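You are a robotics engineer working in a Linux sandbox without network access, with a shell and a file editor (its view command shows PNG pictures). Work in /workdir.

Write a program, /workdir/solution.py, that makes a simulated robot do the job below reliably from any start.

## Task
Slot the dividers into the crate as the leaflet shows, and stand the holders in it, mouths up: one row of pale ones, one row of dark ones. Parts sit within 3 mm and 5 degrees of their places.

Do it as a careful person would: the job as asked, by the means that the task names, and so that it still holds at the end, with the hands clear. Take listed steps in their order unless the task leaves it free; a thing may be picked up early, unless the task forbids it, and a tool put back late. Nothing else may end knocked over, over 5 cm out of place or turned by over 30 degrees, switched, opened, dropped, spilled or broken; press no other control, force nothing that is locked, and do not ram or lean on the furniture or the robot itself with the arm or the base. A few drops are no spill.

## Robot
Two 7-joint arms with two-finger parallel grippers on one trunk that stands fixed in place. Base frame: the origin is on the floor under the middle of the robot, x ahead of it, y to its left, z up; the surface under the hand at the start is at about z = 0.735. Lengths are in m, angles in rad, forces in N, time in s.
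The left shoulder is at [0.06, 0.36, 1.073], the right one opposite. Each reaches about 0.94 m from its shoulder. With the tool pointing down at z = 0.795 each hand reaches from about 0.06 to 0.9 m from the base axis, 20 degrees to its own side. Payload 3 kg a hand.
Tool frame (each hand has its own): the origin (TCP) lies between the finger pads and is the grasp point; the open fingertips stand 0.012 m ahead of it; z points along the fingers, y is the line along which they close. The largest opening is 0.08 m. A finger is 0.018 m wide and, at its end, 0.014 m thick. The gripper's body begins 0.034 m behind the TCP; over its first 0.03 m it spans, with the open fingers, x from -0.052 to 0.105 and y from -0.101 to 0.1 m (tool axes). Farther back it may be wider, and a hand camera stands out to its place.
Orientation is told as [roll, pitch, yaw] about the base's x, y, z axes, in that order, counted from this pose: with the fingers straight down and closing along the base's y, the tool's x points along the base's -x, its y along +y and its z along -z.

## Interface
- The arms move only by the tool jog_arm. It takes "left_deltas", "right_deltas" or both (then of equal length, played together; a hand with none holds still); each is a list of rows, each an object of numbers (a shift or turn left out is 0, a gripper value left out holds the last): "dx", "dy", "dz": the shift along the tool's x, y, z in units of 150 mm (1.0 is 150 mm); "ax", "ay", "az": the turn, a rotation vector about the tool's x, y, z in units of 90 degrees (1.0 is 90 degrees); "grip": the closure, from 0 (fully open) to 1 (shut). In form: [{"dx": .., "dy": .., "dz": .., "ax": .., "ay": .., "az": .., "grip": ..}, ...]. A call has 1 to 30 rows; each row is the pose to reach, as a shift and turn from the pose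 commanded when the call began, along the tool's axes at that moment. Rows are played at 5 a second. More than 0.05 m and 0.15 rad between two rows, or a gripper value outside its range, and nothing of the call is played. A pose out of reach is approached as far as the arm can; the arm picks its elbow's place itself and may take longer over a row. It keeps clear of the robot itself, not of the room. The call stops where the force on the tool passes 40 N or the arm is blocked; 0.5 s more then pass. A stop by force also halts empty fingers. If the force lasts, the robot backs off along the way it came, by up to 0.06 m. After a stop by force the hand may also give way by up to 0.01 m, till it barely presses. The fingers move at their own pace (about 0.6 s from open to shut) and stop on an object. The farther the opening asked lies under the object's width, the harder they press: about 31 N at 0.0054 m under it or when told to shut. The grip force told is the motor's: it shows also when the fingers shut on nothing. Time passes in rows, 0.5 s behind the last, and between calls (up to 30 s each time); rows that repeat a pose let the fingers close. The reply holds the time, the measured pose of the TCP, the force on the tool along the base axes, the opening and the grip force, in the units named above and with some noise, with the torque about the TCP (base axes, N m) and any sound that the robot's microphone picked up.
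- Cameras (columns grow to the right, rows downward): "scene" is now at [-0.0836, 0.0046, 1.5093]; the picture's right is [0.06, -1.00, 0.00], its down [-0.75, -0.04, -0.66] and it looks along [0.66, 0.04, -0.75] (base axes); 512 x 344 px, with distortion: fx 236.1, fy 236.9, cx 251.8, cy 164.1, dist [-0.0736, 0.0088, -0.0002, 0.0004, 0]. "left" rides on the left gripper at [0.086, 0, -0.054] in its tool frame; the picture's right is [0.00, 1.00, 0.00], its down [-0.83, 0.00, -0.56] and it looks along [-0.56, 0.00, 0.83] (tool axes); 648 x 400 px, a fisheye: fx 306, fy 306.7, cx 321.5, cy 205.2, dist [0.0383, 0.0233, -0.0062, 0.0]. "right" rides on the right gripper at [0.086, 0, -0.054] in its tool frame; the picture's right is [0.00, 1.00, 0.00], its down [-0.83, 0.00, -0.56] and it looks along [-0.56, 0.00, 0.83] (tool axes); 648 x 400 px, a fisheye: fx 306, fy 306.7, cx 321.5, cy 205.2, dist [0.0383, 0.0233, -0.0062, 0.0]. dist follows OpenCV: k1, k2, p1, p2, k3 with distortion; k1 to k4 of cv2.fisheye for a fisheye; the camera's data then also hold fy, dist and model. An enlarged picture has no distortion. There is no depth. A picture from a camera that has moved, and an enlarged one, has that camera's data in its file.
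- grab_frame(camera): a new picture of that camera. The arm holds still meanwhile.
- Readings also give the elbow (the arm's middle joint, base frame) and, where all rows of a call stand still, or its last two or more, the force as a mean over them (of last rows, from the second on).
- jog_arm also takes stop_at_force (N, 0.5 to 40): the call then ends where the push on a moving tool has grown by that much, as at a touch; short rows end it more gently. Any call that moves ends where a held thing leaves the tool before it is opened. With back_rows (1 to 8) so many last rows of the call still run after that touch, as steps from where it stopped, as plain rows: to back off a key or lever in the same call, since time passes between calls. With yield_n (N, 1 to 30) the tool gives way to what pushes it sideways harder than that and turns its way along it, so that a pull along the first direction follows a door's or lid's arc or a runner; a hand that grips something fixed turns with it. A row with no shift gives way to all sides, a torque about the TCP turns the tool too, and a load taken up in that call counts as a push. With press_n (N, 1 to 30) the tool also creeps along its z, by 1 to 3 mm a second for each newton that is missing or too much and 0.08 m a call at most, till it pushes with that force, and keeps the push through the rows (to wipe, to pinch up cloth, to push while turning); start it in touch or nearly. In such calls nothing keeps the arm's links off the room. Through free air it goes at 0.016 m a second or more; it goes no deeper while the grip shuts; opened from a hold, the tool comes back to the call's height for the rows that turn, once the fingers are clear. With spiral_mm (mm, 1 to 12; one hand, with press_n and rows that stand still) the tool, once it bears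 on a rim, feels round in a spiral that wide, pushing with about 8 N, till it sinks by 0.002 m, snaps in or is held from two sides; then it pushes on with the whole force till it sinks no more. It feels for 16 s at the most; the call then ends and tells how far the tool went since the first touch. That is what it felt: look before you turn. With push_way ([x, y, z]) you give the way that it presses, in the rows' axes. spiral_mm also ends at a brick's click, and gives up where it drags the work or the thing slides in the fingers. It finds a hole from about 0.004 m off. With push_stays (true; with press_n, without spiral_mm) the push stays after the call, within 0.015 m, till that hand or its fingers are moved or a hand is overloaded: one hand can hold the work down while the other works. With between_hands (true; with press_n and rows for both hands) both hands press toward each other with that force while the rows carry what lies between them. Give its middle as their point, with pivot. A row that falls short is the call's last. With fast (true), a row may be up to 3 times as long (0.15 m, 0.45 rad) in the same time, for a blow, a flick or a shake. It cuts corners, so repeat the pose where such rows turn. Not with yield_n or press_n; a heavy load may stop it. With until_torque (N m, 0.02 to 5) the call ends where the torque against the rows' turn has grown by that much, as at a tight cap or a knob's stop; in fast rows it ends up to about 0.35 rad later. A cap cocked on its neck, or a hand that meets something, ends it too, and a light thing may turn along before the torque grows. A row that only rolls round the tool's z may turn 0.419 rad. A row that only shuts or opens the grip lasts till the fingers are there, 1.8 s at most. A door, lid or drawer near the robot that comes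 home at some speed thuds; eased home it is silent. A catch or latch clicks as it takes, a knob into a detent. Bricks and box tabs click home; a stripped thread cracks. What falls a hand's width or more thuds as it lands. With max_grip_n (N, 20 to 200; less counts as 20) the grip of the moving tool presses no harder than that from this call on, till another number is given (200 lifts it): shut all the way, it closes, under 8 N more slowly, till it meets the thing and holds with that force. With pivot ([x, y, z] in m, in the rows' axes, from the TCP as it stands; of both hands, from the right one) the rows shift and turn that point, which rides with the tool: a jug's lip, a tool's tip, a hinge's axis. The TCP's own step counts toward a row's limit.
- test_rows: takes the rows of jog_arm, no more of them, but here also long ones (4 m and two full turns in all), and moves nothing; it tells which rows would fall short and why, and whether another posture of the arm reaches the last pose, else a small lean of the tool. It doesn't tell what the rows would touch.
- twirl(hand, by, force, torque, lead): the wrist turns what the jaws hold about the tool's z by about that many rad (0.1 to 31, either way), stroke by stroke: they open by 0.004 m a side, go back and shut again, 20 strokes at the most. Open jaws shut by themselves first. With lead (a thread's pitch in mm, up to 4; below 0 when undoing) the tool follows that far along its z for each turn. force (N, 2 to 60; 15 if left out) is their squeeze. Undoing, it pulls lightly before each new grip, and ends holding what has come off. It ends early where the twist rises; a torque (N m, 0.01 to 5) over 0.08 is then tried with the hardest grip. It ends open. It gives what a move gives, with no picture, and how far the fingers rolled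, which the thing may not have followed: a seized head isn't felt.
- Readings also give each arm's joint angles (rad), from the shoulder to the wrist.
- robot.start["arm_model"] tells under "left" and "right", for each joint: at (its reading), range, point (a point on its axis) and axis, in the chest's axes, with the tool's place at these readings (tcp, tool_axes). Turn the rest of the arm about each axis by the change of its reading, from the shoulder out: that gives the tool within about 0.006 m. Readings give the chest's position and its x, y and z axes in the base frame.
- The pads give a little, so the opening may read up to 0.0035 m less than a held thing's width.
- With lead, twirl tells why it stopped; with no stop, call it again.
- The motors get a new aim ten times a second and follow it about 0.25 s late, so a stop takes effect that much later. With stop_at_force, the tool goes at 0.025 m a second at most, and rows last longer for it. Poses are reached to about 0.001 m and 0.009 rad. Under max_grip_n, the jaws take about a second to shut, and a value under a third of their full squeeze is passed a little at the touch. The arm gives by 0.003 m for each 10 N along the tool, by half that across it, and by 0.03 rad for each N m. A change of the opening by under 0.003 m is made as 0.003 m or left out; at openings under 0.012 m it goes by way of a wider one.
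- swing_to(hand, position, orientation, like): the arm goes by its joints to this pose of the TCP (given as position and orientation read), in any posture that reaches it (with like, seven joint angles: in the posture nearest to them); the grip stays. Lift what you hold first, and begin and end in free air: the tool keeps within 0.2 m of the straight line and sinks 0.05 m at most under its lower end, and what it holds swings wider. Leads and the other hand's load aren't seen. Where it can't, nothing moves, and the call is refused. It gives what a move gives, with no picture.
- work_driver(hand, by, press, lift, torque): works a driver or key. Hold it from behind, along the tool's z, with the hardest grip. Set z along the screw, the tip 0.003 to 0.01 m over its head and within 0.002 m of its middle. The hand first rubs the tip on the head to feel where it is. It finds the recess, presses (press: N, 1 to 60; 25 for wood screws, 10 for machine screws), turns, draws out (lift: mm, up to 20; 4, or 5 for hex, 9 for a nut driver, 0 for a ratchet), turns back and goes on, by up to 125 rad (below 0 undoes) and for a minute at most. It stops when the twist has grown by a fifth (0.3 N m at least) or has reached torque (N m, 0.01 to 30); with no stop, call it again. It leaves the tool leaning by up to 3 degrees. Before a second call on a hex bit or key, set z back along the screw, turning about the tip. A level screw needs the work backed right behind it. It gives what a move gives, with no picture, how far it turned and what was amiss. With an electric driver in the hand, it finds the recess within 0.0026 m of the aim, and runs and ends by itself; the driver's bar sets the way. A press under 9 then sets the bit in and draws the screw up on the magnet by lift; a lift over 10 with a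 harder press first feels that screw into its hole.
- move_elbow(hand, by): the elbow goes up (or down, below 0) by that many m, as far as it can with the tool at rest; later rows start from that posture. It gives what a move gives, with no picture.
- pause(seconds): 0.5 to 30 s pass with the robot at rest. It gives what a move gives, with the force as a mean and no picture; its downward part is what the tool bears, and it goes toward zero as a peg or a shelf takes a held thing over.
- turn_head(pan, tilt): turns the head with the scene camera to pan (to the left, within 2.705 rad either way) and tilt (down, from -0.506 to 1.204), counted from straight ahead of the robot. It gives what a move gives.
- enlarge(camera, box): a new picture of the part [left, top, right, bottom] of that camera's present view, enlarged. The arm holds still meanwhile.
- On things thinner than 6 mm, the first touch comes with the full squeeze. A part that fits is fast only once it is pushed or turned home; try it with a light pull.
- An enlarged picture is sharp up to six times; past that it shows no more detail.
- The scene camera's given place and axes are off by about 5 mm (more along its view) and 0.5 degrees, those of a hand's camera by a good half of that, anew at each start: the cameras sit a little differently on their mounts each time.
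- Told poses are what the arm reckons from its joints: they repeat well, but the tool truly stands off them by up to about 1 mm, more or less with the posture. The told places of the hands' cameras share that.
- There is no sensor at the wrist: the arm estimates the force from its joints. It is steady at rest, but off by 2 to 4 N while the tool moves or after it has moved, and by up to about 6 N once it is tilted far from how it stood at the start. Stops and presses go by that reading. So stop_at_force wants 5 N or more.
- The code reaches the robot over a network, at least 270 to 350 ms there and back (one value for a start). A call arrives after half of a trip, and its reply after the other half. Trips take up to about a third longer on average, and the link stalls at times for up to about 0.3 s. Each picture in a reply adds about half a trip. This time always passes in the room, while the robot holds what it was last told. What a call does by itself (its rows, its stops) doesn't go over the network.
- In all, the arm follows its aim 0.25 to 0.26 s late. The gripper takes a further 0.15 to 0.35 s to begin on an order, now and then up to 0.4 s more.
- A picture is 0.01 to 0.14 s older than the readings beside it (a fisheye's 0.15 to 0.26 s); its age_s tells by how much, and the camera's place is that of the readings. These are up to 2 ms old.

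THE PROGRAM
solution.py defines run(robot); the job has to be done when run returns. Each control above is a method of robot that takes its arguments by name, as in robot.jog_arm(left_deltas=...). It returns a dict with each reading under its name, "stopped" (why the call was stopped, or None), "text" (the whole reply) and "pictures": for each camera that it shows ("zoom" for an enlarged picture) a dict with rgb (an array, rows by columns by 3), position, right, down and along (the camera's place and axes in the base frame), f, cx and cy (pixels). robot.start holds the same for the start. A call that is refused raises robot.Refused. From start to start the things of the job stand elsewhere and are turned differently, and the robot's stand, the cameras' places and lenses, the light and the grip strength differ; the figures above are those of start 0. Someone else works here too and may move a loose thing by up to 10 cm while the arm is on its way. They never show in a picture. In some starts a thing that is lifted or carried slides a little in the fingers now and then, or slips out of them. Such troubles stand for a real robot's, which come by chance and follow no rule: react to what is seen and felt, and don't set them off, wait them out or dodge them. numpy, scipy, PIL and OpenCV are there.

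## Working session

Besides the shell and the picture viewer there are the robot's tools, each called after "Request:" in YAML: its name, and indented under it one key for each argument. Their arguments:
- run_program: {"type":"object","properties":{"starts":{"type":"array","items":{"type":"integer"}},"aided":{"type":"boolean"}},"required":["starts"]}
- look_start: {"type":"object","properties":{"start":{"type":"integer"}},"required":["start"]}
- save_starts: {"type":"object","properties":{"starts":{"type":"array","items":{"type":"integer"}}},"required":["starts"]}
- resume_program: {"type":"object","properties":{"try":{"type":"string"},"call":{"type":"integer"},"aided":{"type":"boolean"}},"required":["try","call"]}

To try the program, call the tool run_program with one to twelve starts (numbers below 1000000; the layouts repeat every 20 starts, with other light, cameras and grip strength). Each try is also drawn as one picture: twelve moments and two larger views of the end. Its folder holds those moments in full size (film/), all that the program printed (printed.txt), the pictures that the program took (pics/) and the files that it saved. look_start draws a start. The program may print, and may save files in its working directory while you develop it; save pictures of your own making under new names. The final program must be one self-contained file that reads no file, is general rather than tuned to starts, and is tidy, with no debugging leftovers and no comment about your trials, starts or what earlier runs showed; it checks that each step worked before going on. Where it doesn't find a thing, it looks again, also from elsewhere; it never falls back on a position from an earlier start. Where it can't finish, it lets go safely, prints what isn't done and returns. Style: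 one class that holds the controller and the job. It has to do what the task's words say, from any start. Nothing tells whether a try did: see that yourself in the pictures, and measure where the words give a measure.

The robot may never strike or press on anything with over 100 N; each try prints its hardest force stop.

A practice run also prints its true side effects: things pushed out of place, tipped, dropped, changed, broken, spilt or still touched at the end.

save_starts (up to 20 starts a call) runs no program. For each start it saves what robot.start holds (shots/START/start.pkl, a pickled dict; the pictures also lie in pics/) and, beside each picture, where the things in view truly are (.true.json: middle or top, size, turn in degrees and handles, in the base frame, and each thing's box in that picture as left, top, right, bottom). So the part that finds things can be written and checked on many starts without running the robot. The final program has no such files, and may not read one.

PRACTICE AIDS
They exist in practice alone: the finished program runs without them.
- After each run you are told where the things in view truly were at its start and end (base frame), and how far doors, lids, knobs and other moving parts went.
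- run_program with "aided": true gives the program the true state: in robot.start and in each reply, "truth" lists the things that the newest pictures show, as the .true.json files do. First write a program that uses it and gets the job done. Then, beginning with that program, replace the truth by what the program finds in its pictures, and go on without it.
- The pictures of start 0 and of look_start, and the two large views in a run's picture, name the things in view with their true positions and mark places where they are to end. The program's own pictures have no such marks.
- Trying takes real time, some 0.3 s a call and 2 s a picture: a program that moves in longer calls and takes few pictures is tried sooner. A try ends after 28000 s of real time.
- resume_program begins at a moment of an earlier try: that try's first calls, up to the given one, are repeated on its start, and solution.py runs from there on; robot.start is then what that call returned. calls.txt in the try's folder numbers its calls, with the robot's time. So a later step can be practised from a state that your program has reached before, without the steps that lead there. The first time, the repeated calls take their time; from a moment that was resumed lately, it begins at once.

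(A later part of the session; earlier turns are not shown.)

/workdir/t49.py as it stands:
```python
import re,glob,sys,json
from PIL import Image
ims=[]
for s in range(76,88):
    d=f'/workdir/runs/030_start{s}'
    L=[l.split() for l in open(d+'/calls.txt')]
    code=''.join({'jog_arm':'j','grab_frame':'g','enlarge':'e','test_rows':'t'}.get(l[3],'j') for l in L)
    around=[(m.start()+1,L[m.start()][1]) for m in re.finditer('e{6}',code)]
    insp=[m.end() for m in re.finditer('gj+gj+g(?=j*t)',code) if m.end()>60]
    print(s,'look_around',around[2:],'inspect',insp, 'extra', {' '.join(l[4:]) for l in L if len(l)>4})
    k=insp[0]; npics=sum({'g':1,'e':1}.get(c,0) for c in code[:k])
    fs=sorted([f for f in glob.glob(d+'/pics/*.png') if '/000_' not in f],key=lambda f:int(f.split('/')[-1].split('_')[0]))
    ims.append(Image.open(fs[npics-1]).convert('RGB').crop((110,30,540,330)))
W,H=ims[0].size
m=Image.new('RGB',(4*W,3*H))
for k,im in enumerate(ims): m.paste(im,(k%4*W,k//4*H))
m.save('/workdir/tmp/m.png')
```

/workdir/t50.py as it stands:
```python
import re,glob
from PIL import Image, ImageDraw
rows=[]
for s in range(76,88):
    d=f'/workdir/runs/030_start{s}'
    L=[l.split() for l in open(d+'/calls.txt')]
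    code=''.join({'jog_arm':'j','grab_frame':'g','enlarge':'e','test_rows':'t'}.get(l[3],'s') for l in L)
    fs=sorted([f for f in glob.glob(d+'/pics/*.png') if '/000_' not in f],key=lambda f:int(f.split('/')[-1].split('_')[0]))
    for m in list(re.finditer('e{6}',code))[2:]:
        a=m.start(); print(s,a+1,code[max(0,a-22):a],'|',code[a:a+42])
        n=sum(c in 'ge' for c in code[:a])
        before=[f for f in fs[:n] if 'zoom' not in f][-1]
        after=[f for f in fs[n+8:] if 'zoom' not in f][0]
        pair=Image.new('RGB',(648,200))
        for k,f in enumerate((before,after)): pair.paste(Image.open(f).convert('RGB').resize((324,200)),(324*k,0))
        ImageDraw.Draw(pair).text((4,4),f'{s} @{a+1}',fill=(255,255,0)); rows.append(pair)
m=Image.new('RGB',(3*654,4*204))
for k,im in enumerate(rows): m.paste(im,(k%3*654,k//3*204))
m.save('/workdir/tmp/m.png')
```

```bash
cd /workdir && sed -e 's/range(76,88)/range(88,100)/' -e 's/030_/031_/' -e 's#tmp/m.png#tmp/m31a.png#' t49.py > t51.py && sed -e 's/range(76,88)/range(88,100)/' -e 's/030_/031_/' -e 's#tmp/m.png#tmp/m31b.png#' -e 's/4\*204/((len(rows)+2)\/\/3)*204/' t50.py > t52.py && python3 t51.py; echo; python3 t52.py; ls runs/031_start88; for s in $(seq 88 99); do echo -n "$s: "; cat runs/031_start$s/printed.txt | tr '\n' ' '; echo; done
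```

```text
88 look_around [(113, '224.0')] inspect [204] extra set()
89 look_around [] inspect [169] extra set()
90 look_around [(113, '213.6'), (210, '426.4'), (319, '653.7')] inspect [284] extra set()
91 look_around [] inspect [172] extra set()
92 look_around [(202, '398.8')] inspect [166] extra set()
93 look_around [(263, '470.9')] inspect [173] extra set()
94 look_around [(36, '95.9')] inspect [266] extra set()
95 look_around [] inspect [169] extra set()
96 look_around [] inspect [180] extra set()
97 look_around [] inspect [164] extra set()
98 look_around [(80, '172.7'), (205, '375.8'), (259, '497.7'), (377, '759.7')] inspect [191] extra set()
99 look_around [(176, '326.6'), (314, '560.2')] inspect [224] extra set()

88 113 ejgeejgeejjgtjgjjjjjjj | eeeeeeggjtjgjjjjjgeejjjjjgtjgejjjjjgeejgee
90 113 eejgeejjgtjgejjjjjjjjj | eeeeeeggjjgjgjgjjejtjjgettjjtjgejjjjjjgeej
90 210 jjjgeejjgtjgejjjjjjjjj | eeeeeeggjjgjgjgjjejtjgejjjjjgeejjgeegejjjj
90 319 geejgeejjgtjgjjjjjjjjj | eeeeeeggjjjgjgjgjjejtjjgejjjjjjgeejjjjjgtj
92 202 jgeejgeejjgjtjgjjjjjjj | eeeeeeggjtjgjjjjjgeejgeejgeejjgjstjgjjjjjg
93 263 eejgeejgeejjgjtjgjjjjj | eeeeeeggjtjgjjjjjgeejgeejgeejgeejjgjtjgjjj
94 36 gjgjgjjgjgjgjjeeeeeegg | eeeeeeggjjjgjgjgjjejjgjgjgjsjejjjgjgjgjjej
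98 80 geejgeejjgjtjgejjjjjjj | eeeeeeggjtjgejjjjjgeejgeejgeejgeejgeejgeej
98 205 eejjgjgjgjtjgjjjjjjjjj | eeeeeeggjjgjgjgjjetttttttttttttttjtjgejjjj
98 259 tjtjgejjjjjgeejjjjjgjj | eeeeeeggjjgjgjgjjejttttttttjjtttttttttttjg
98 377 eejgeejjgjtjgjjjjjjjjj | eeeeeeggjjgjgjgjjejtjgejjjjjjgeejjjjjgjstj
99 176 jjgeejjjjjgjtjgjjjjjjj | eeeeeeggjtjgejjjjjgeejgeejgeejgeejgeejgeej
99 314 ejgeejgeejjgjtjgjjjjjs | eeeeeeggjtjgjjjjjgeejgeejgeejgeejjgjtjgjjj
calls.txt
film
film.png
pics
printed.txt
solution.py
88: Done: the dividers and both rows of holders are in the crate. 
89: Done: the dividers and both rows of holders are in the crate. 
90: Done: the dividers and both rows of holders are in the crate. 
91: Done: the dividers and both rows of holders are in the crate. 
92: Done: the dividers and both rows of holders are in the crate. 
93: Done: the dividers and both rows of holders are in the crate. 
94: Done: the dividers and both rows of holders are in the crate. 
95: Done: the dividers and both rows of holders are in the crate. 
96: Done: the dividers and both rows of holders are in the crate. 
97: Done: the dividers and both rows of holders are in the crate. 
98: Done: the dividers and both rows of holders are in the crate. 
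99: Done: the dividers and both rows of holders are in the crate. 
```

View /workdir/tmp/m31a.png

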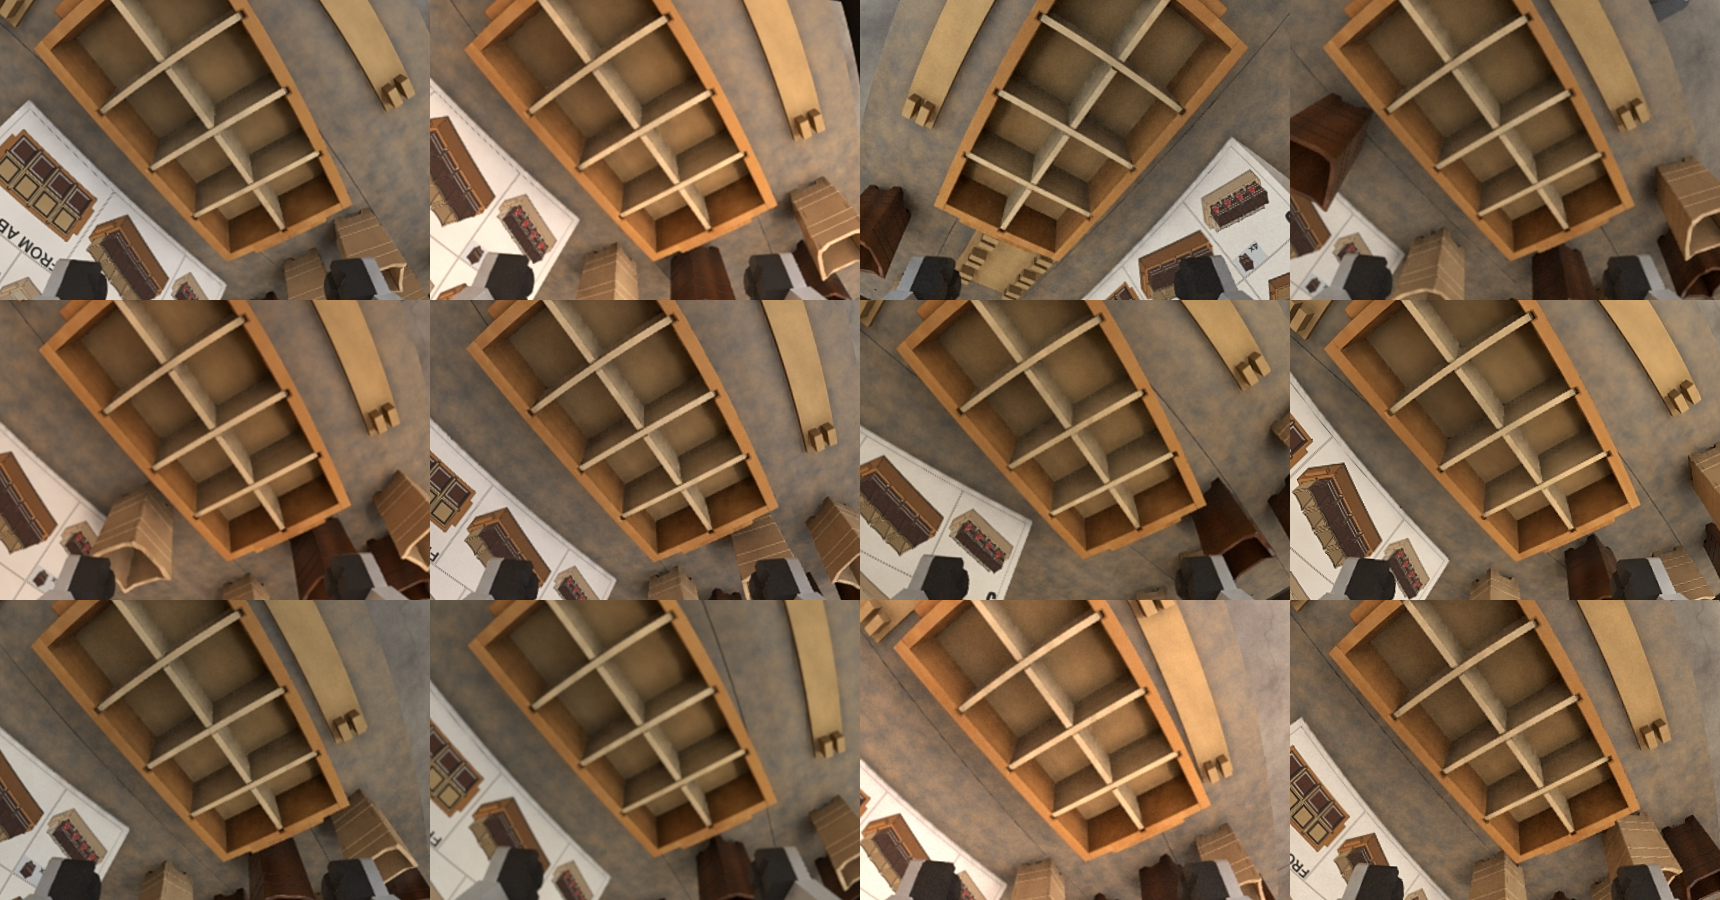

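View /workdir/tmp/m31b.png

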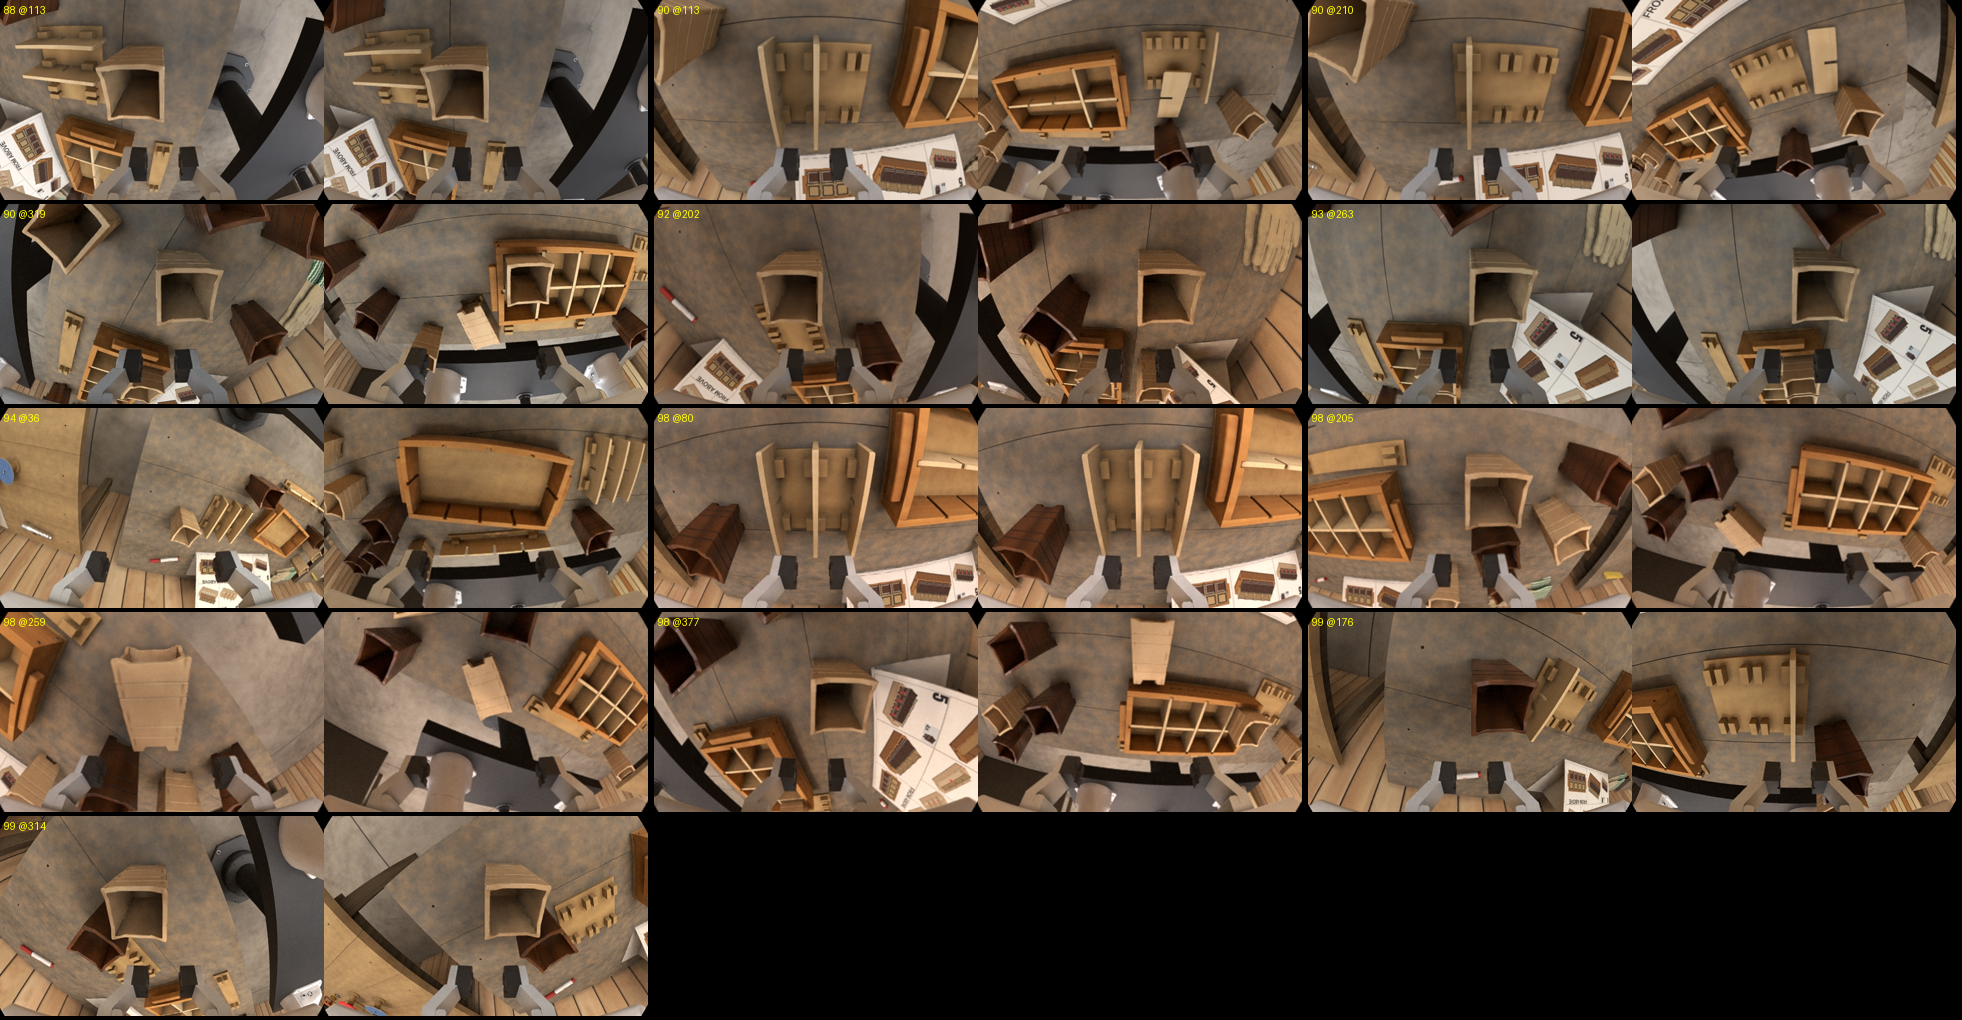

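```bash
cd /workdir && ls runs/031_start88/film; python3 -c "
from PIL import Image
import glob
print(Image.open('runs/031_start88/film.png').size)
for f in sorted(glob.glob('runs/031_start88/film/*'))[-4:]:
    try: print(f, Image.open(f).size)
    except Exception as e: print(f,e)
"
```

```text
00_0s.png
01_26s.png
02_57s.png
03_110s.png
04_145s.png
05_188s.png
06_252s.png
07_319s.png
08_397s.png
09_493s.png
10_613s.png
11_748s.png
(1280, 1000)
runs/031_start88/film/08_397s.png (640, 400)
runs/031_start88/film/09_493s.png (640, 400)
runs/031_start88/film/10_613s.png (640, 400)
runs/031_start88/film/11_748s.png (640, 400)
```

```bash
cd /workdir && python3 -c "
from PIL import Image, ImageDraw
m=Image.new('RGB',(3*640,4*400))
for k,s in enumerate(range(88,100)):
    im=Image.open(f'runs/031_start{s}/film.png').convert('RGB')
    W,H=im.size
    c=im.crop((640,600,1280,1000))
    ImageDraw.Draw(c).text((6,385),str(s),fill=(255,255,0))
    m.paste(c,(k%3*640,k//3*400))
m.save('tmp/m31c.png')
"
```

```text
(no output)
```

View /workdir/tmp/m31c.png

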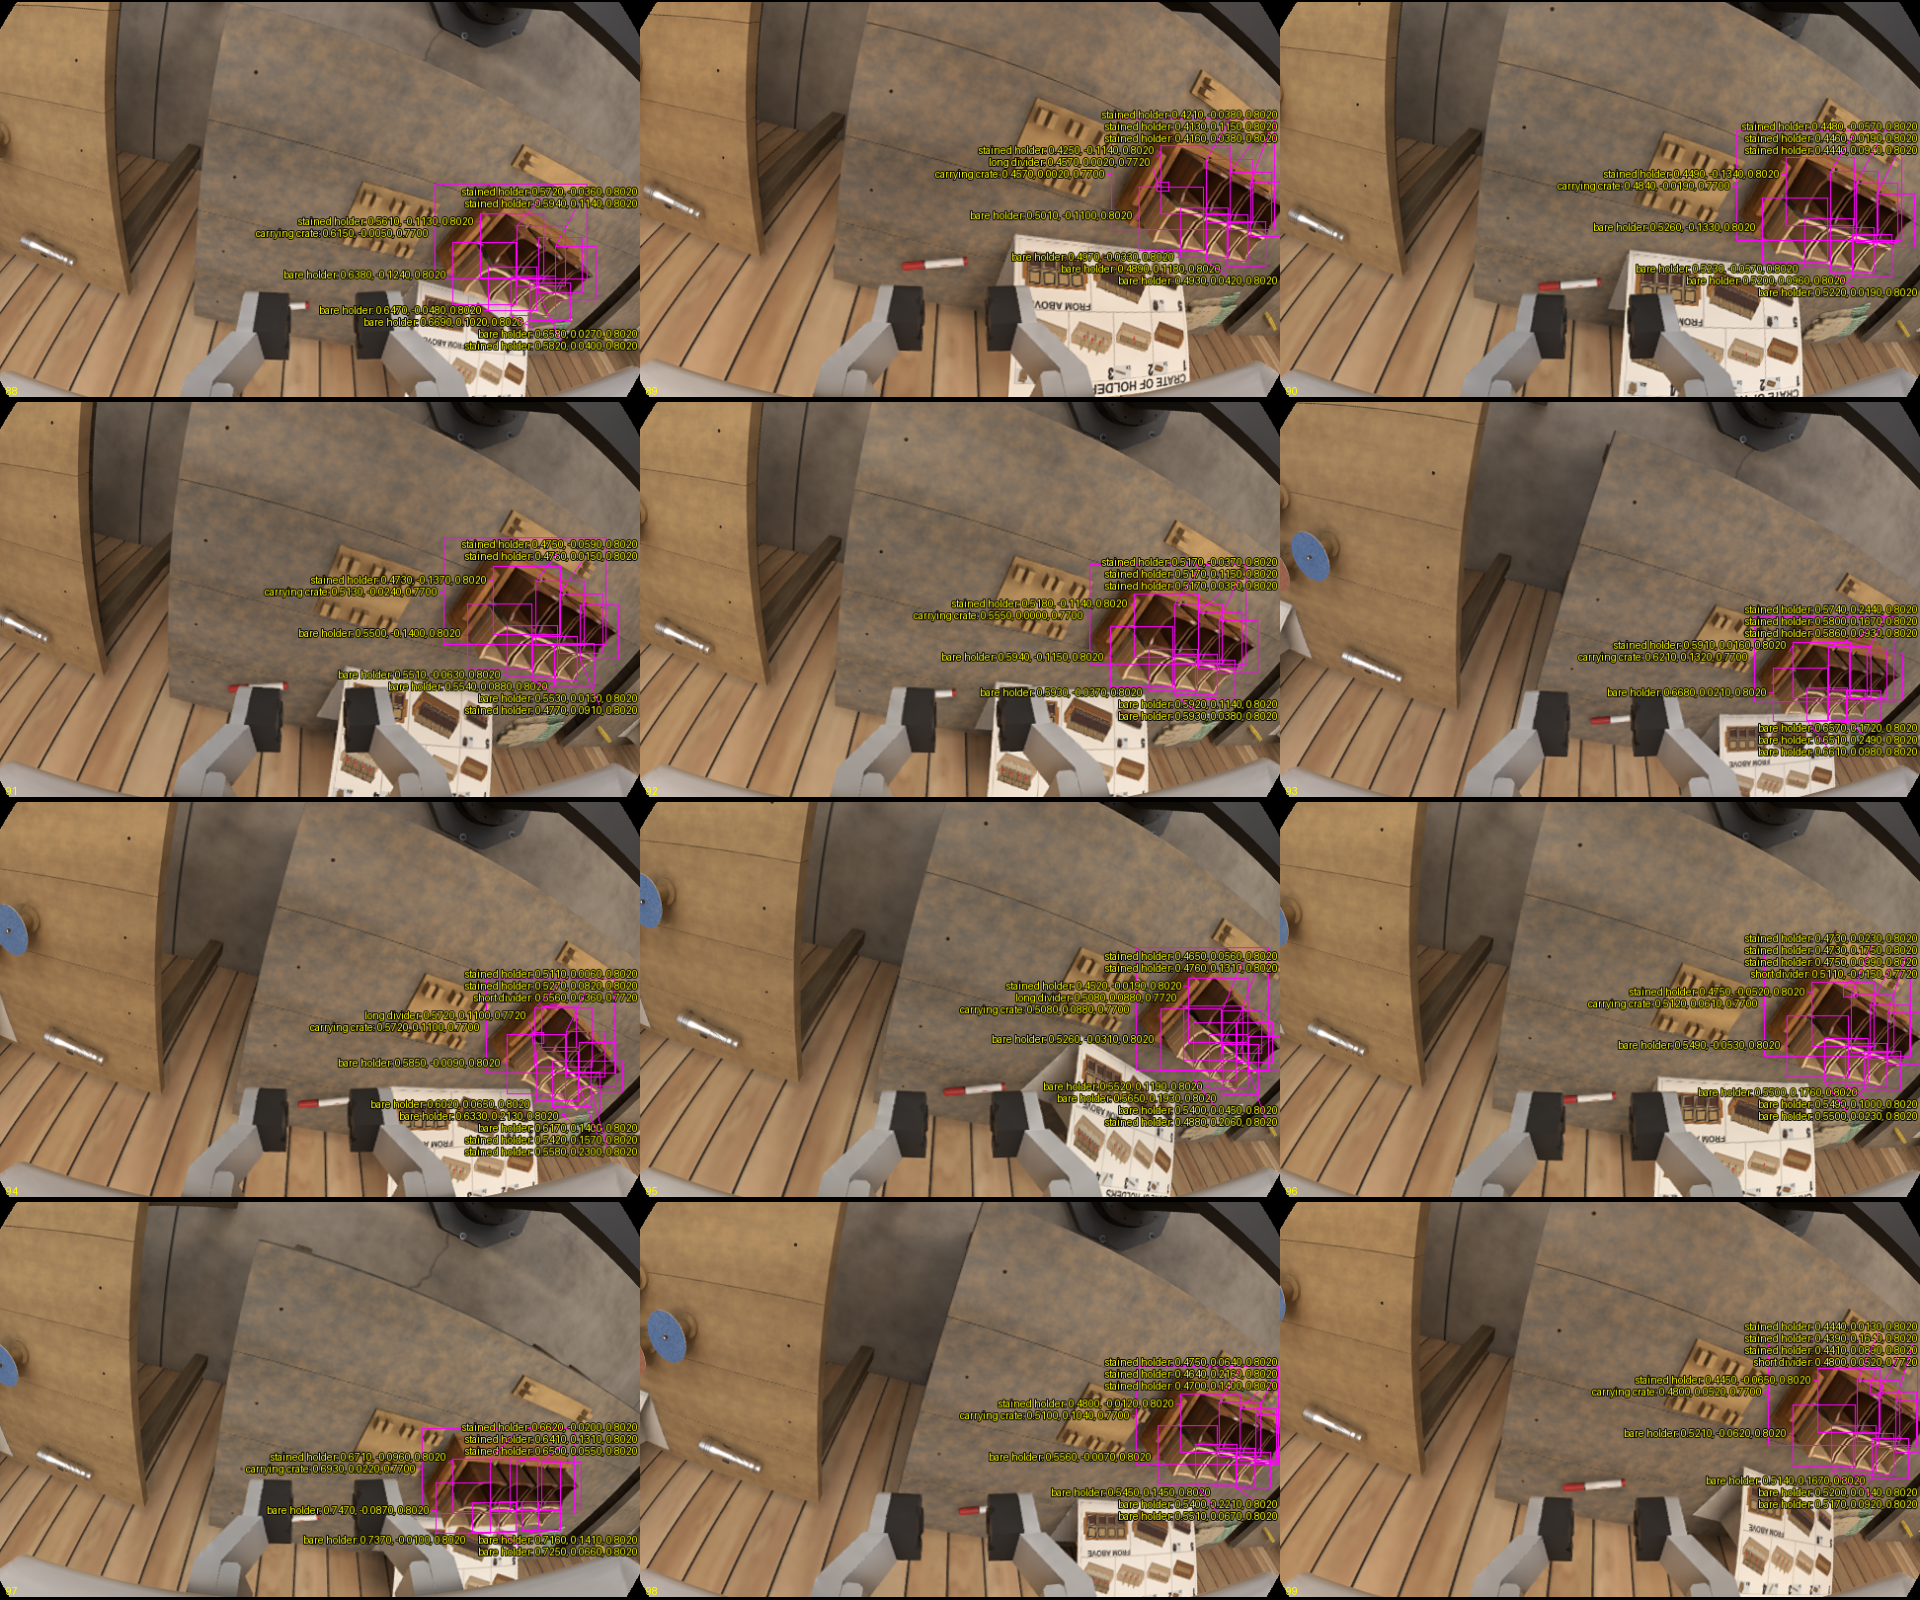

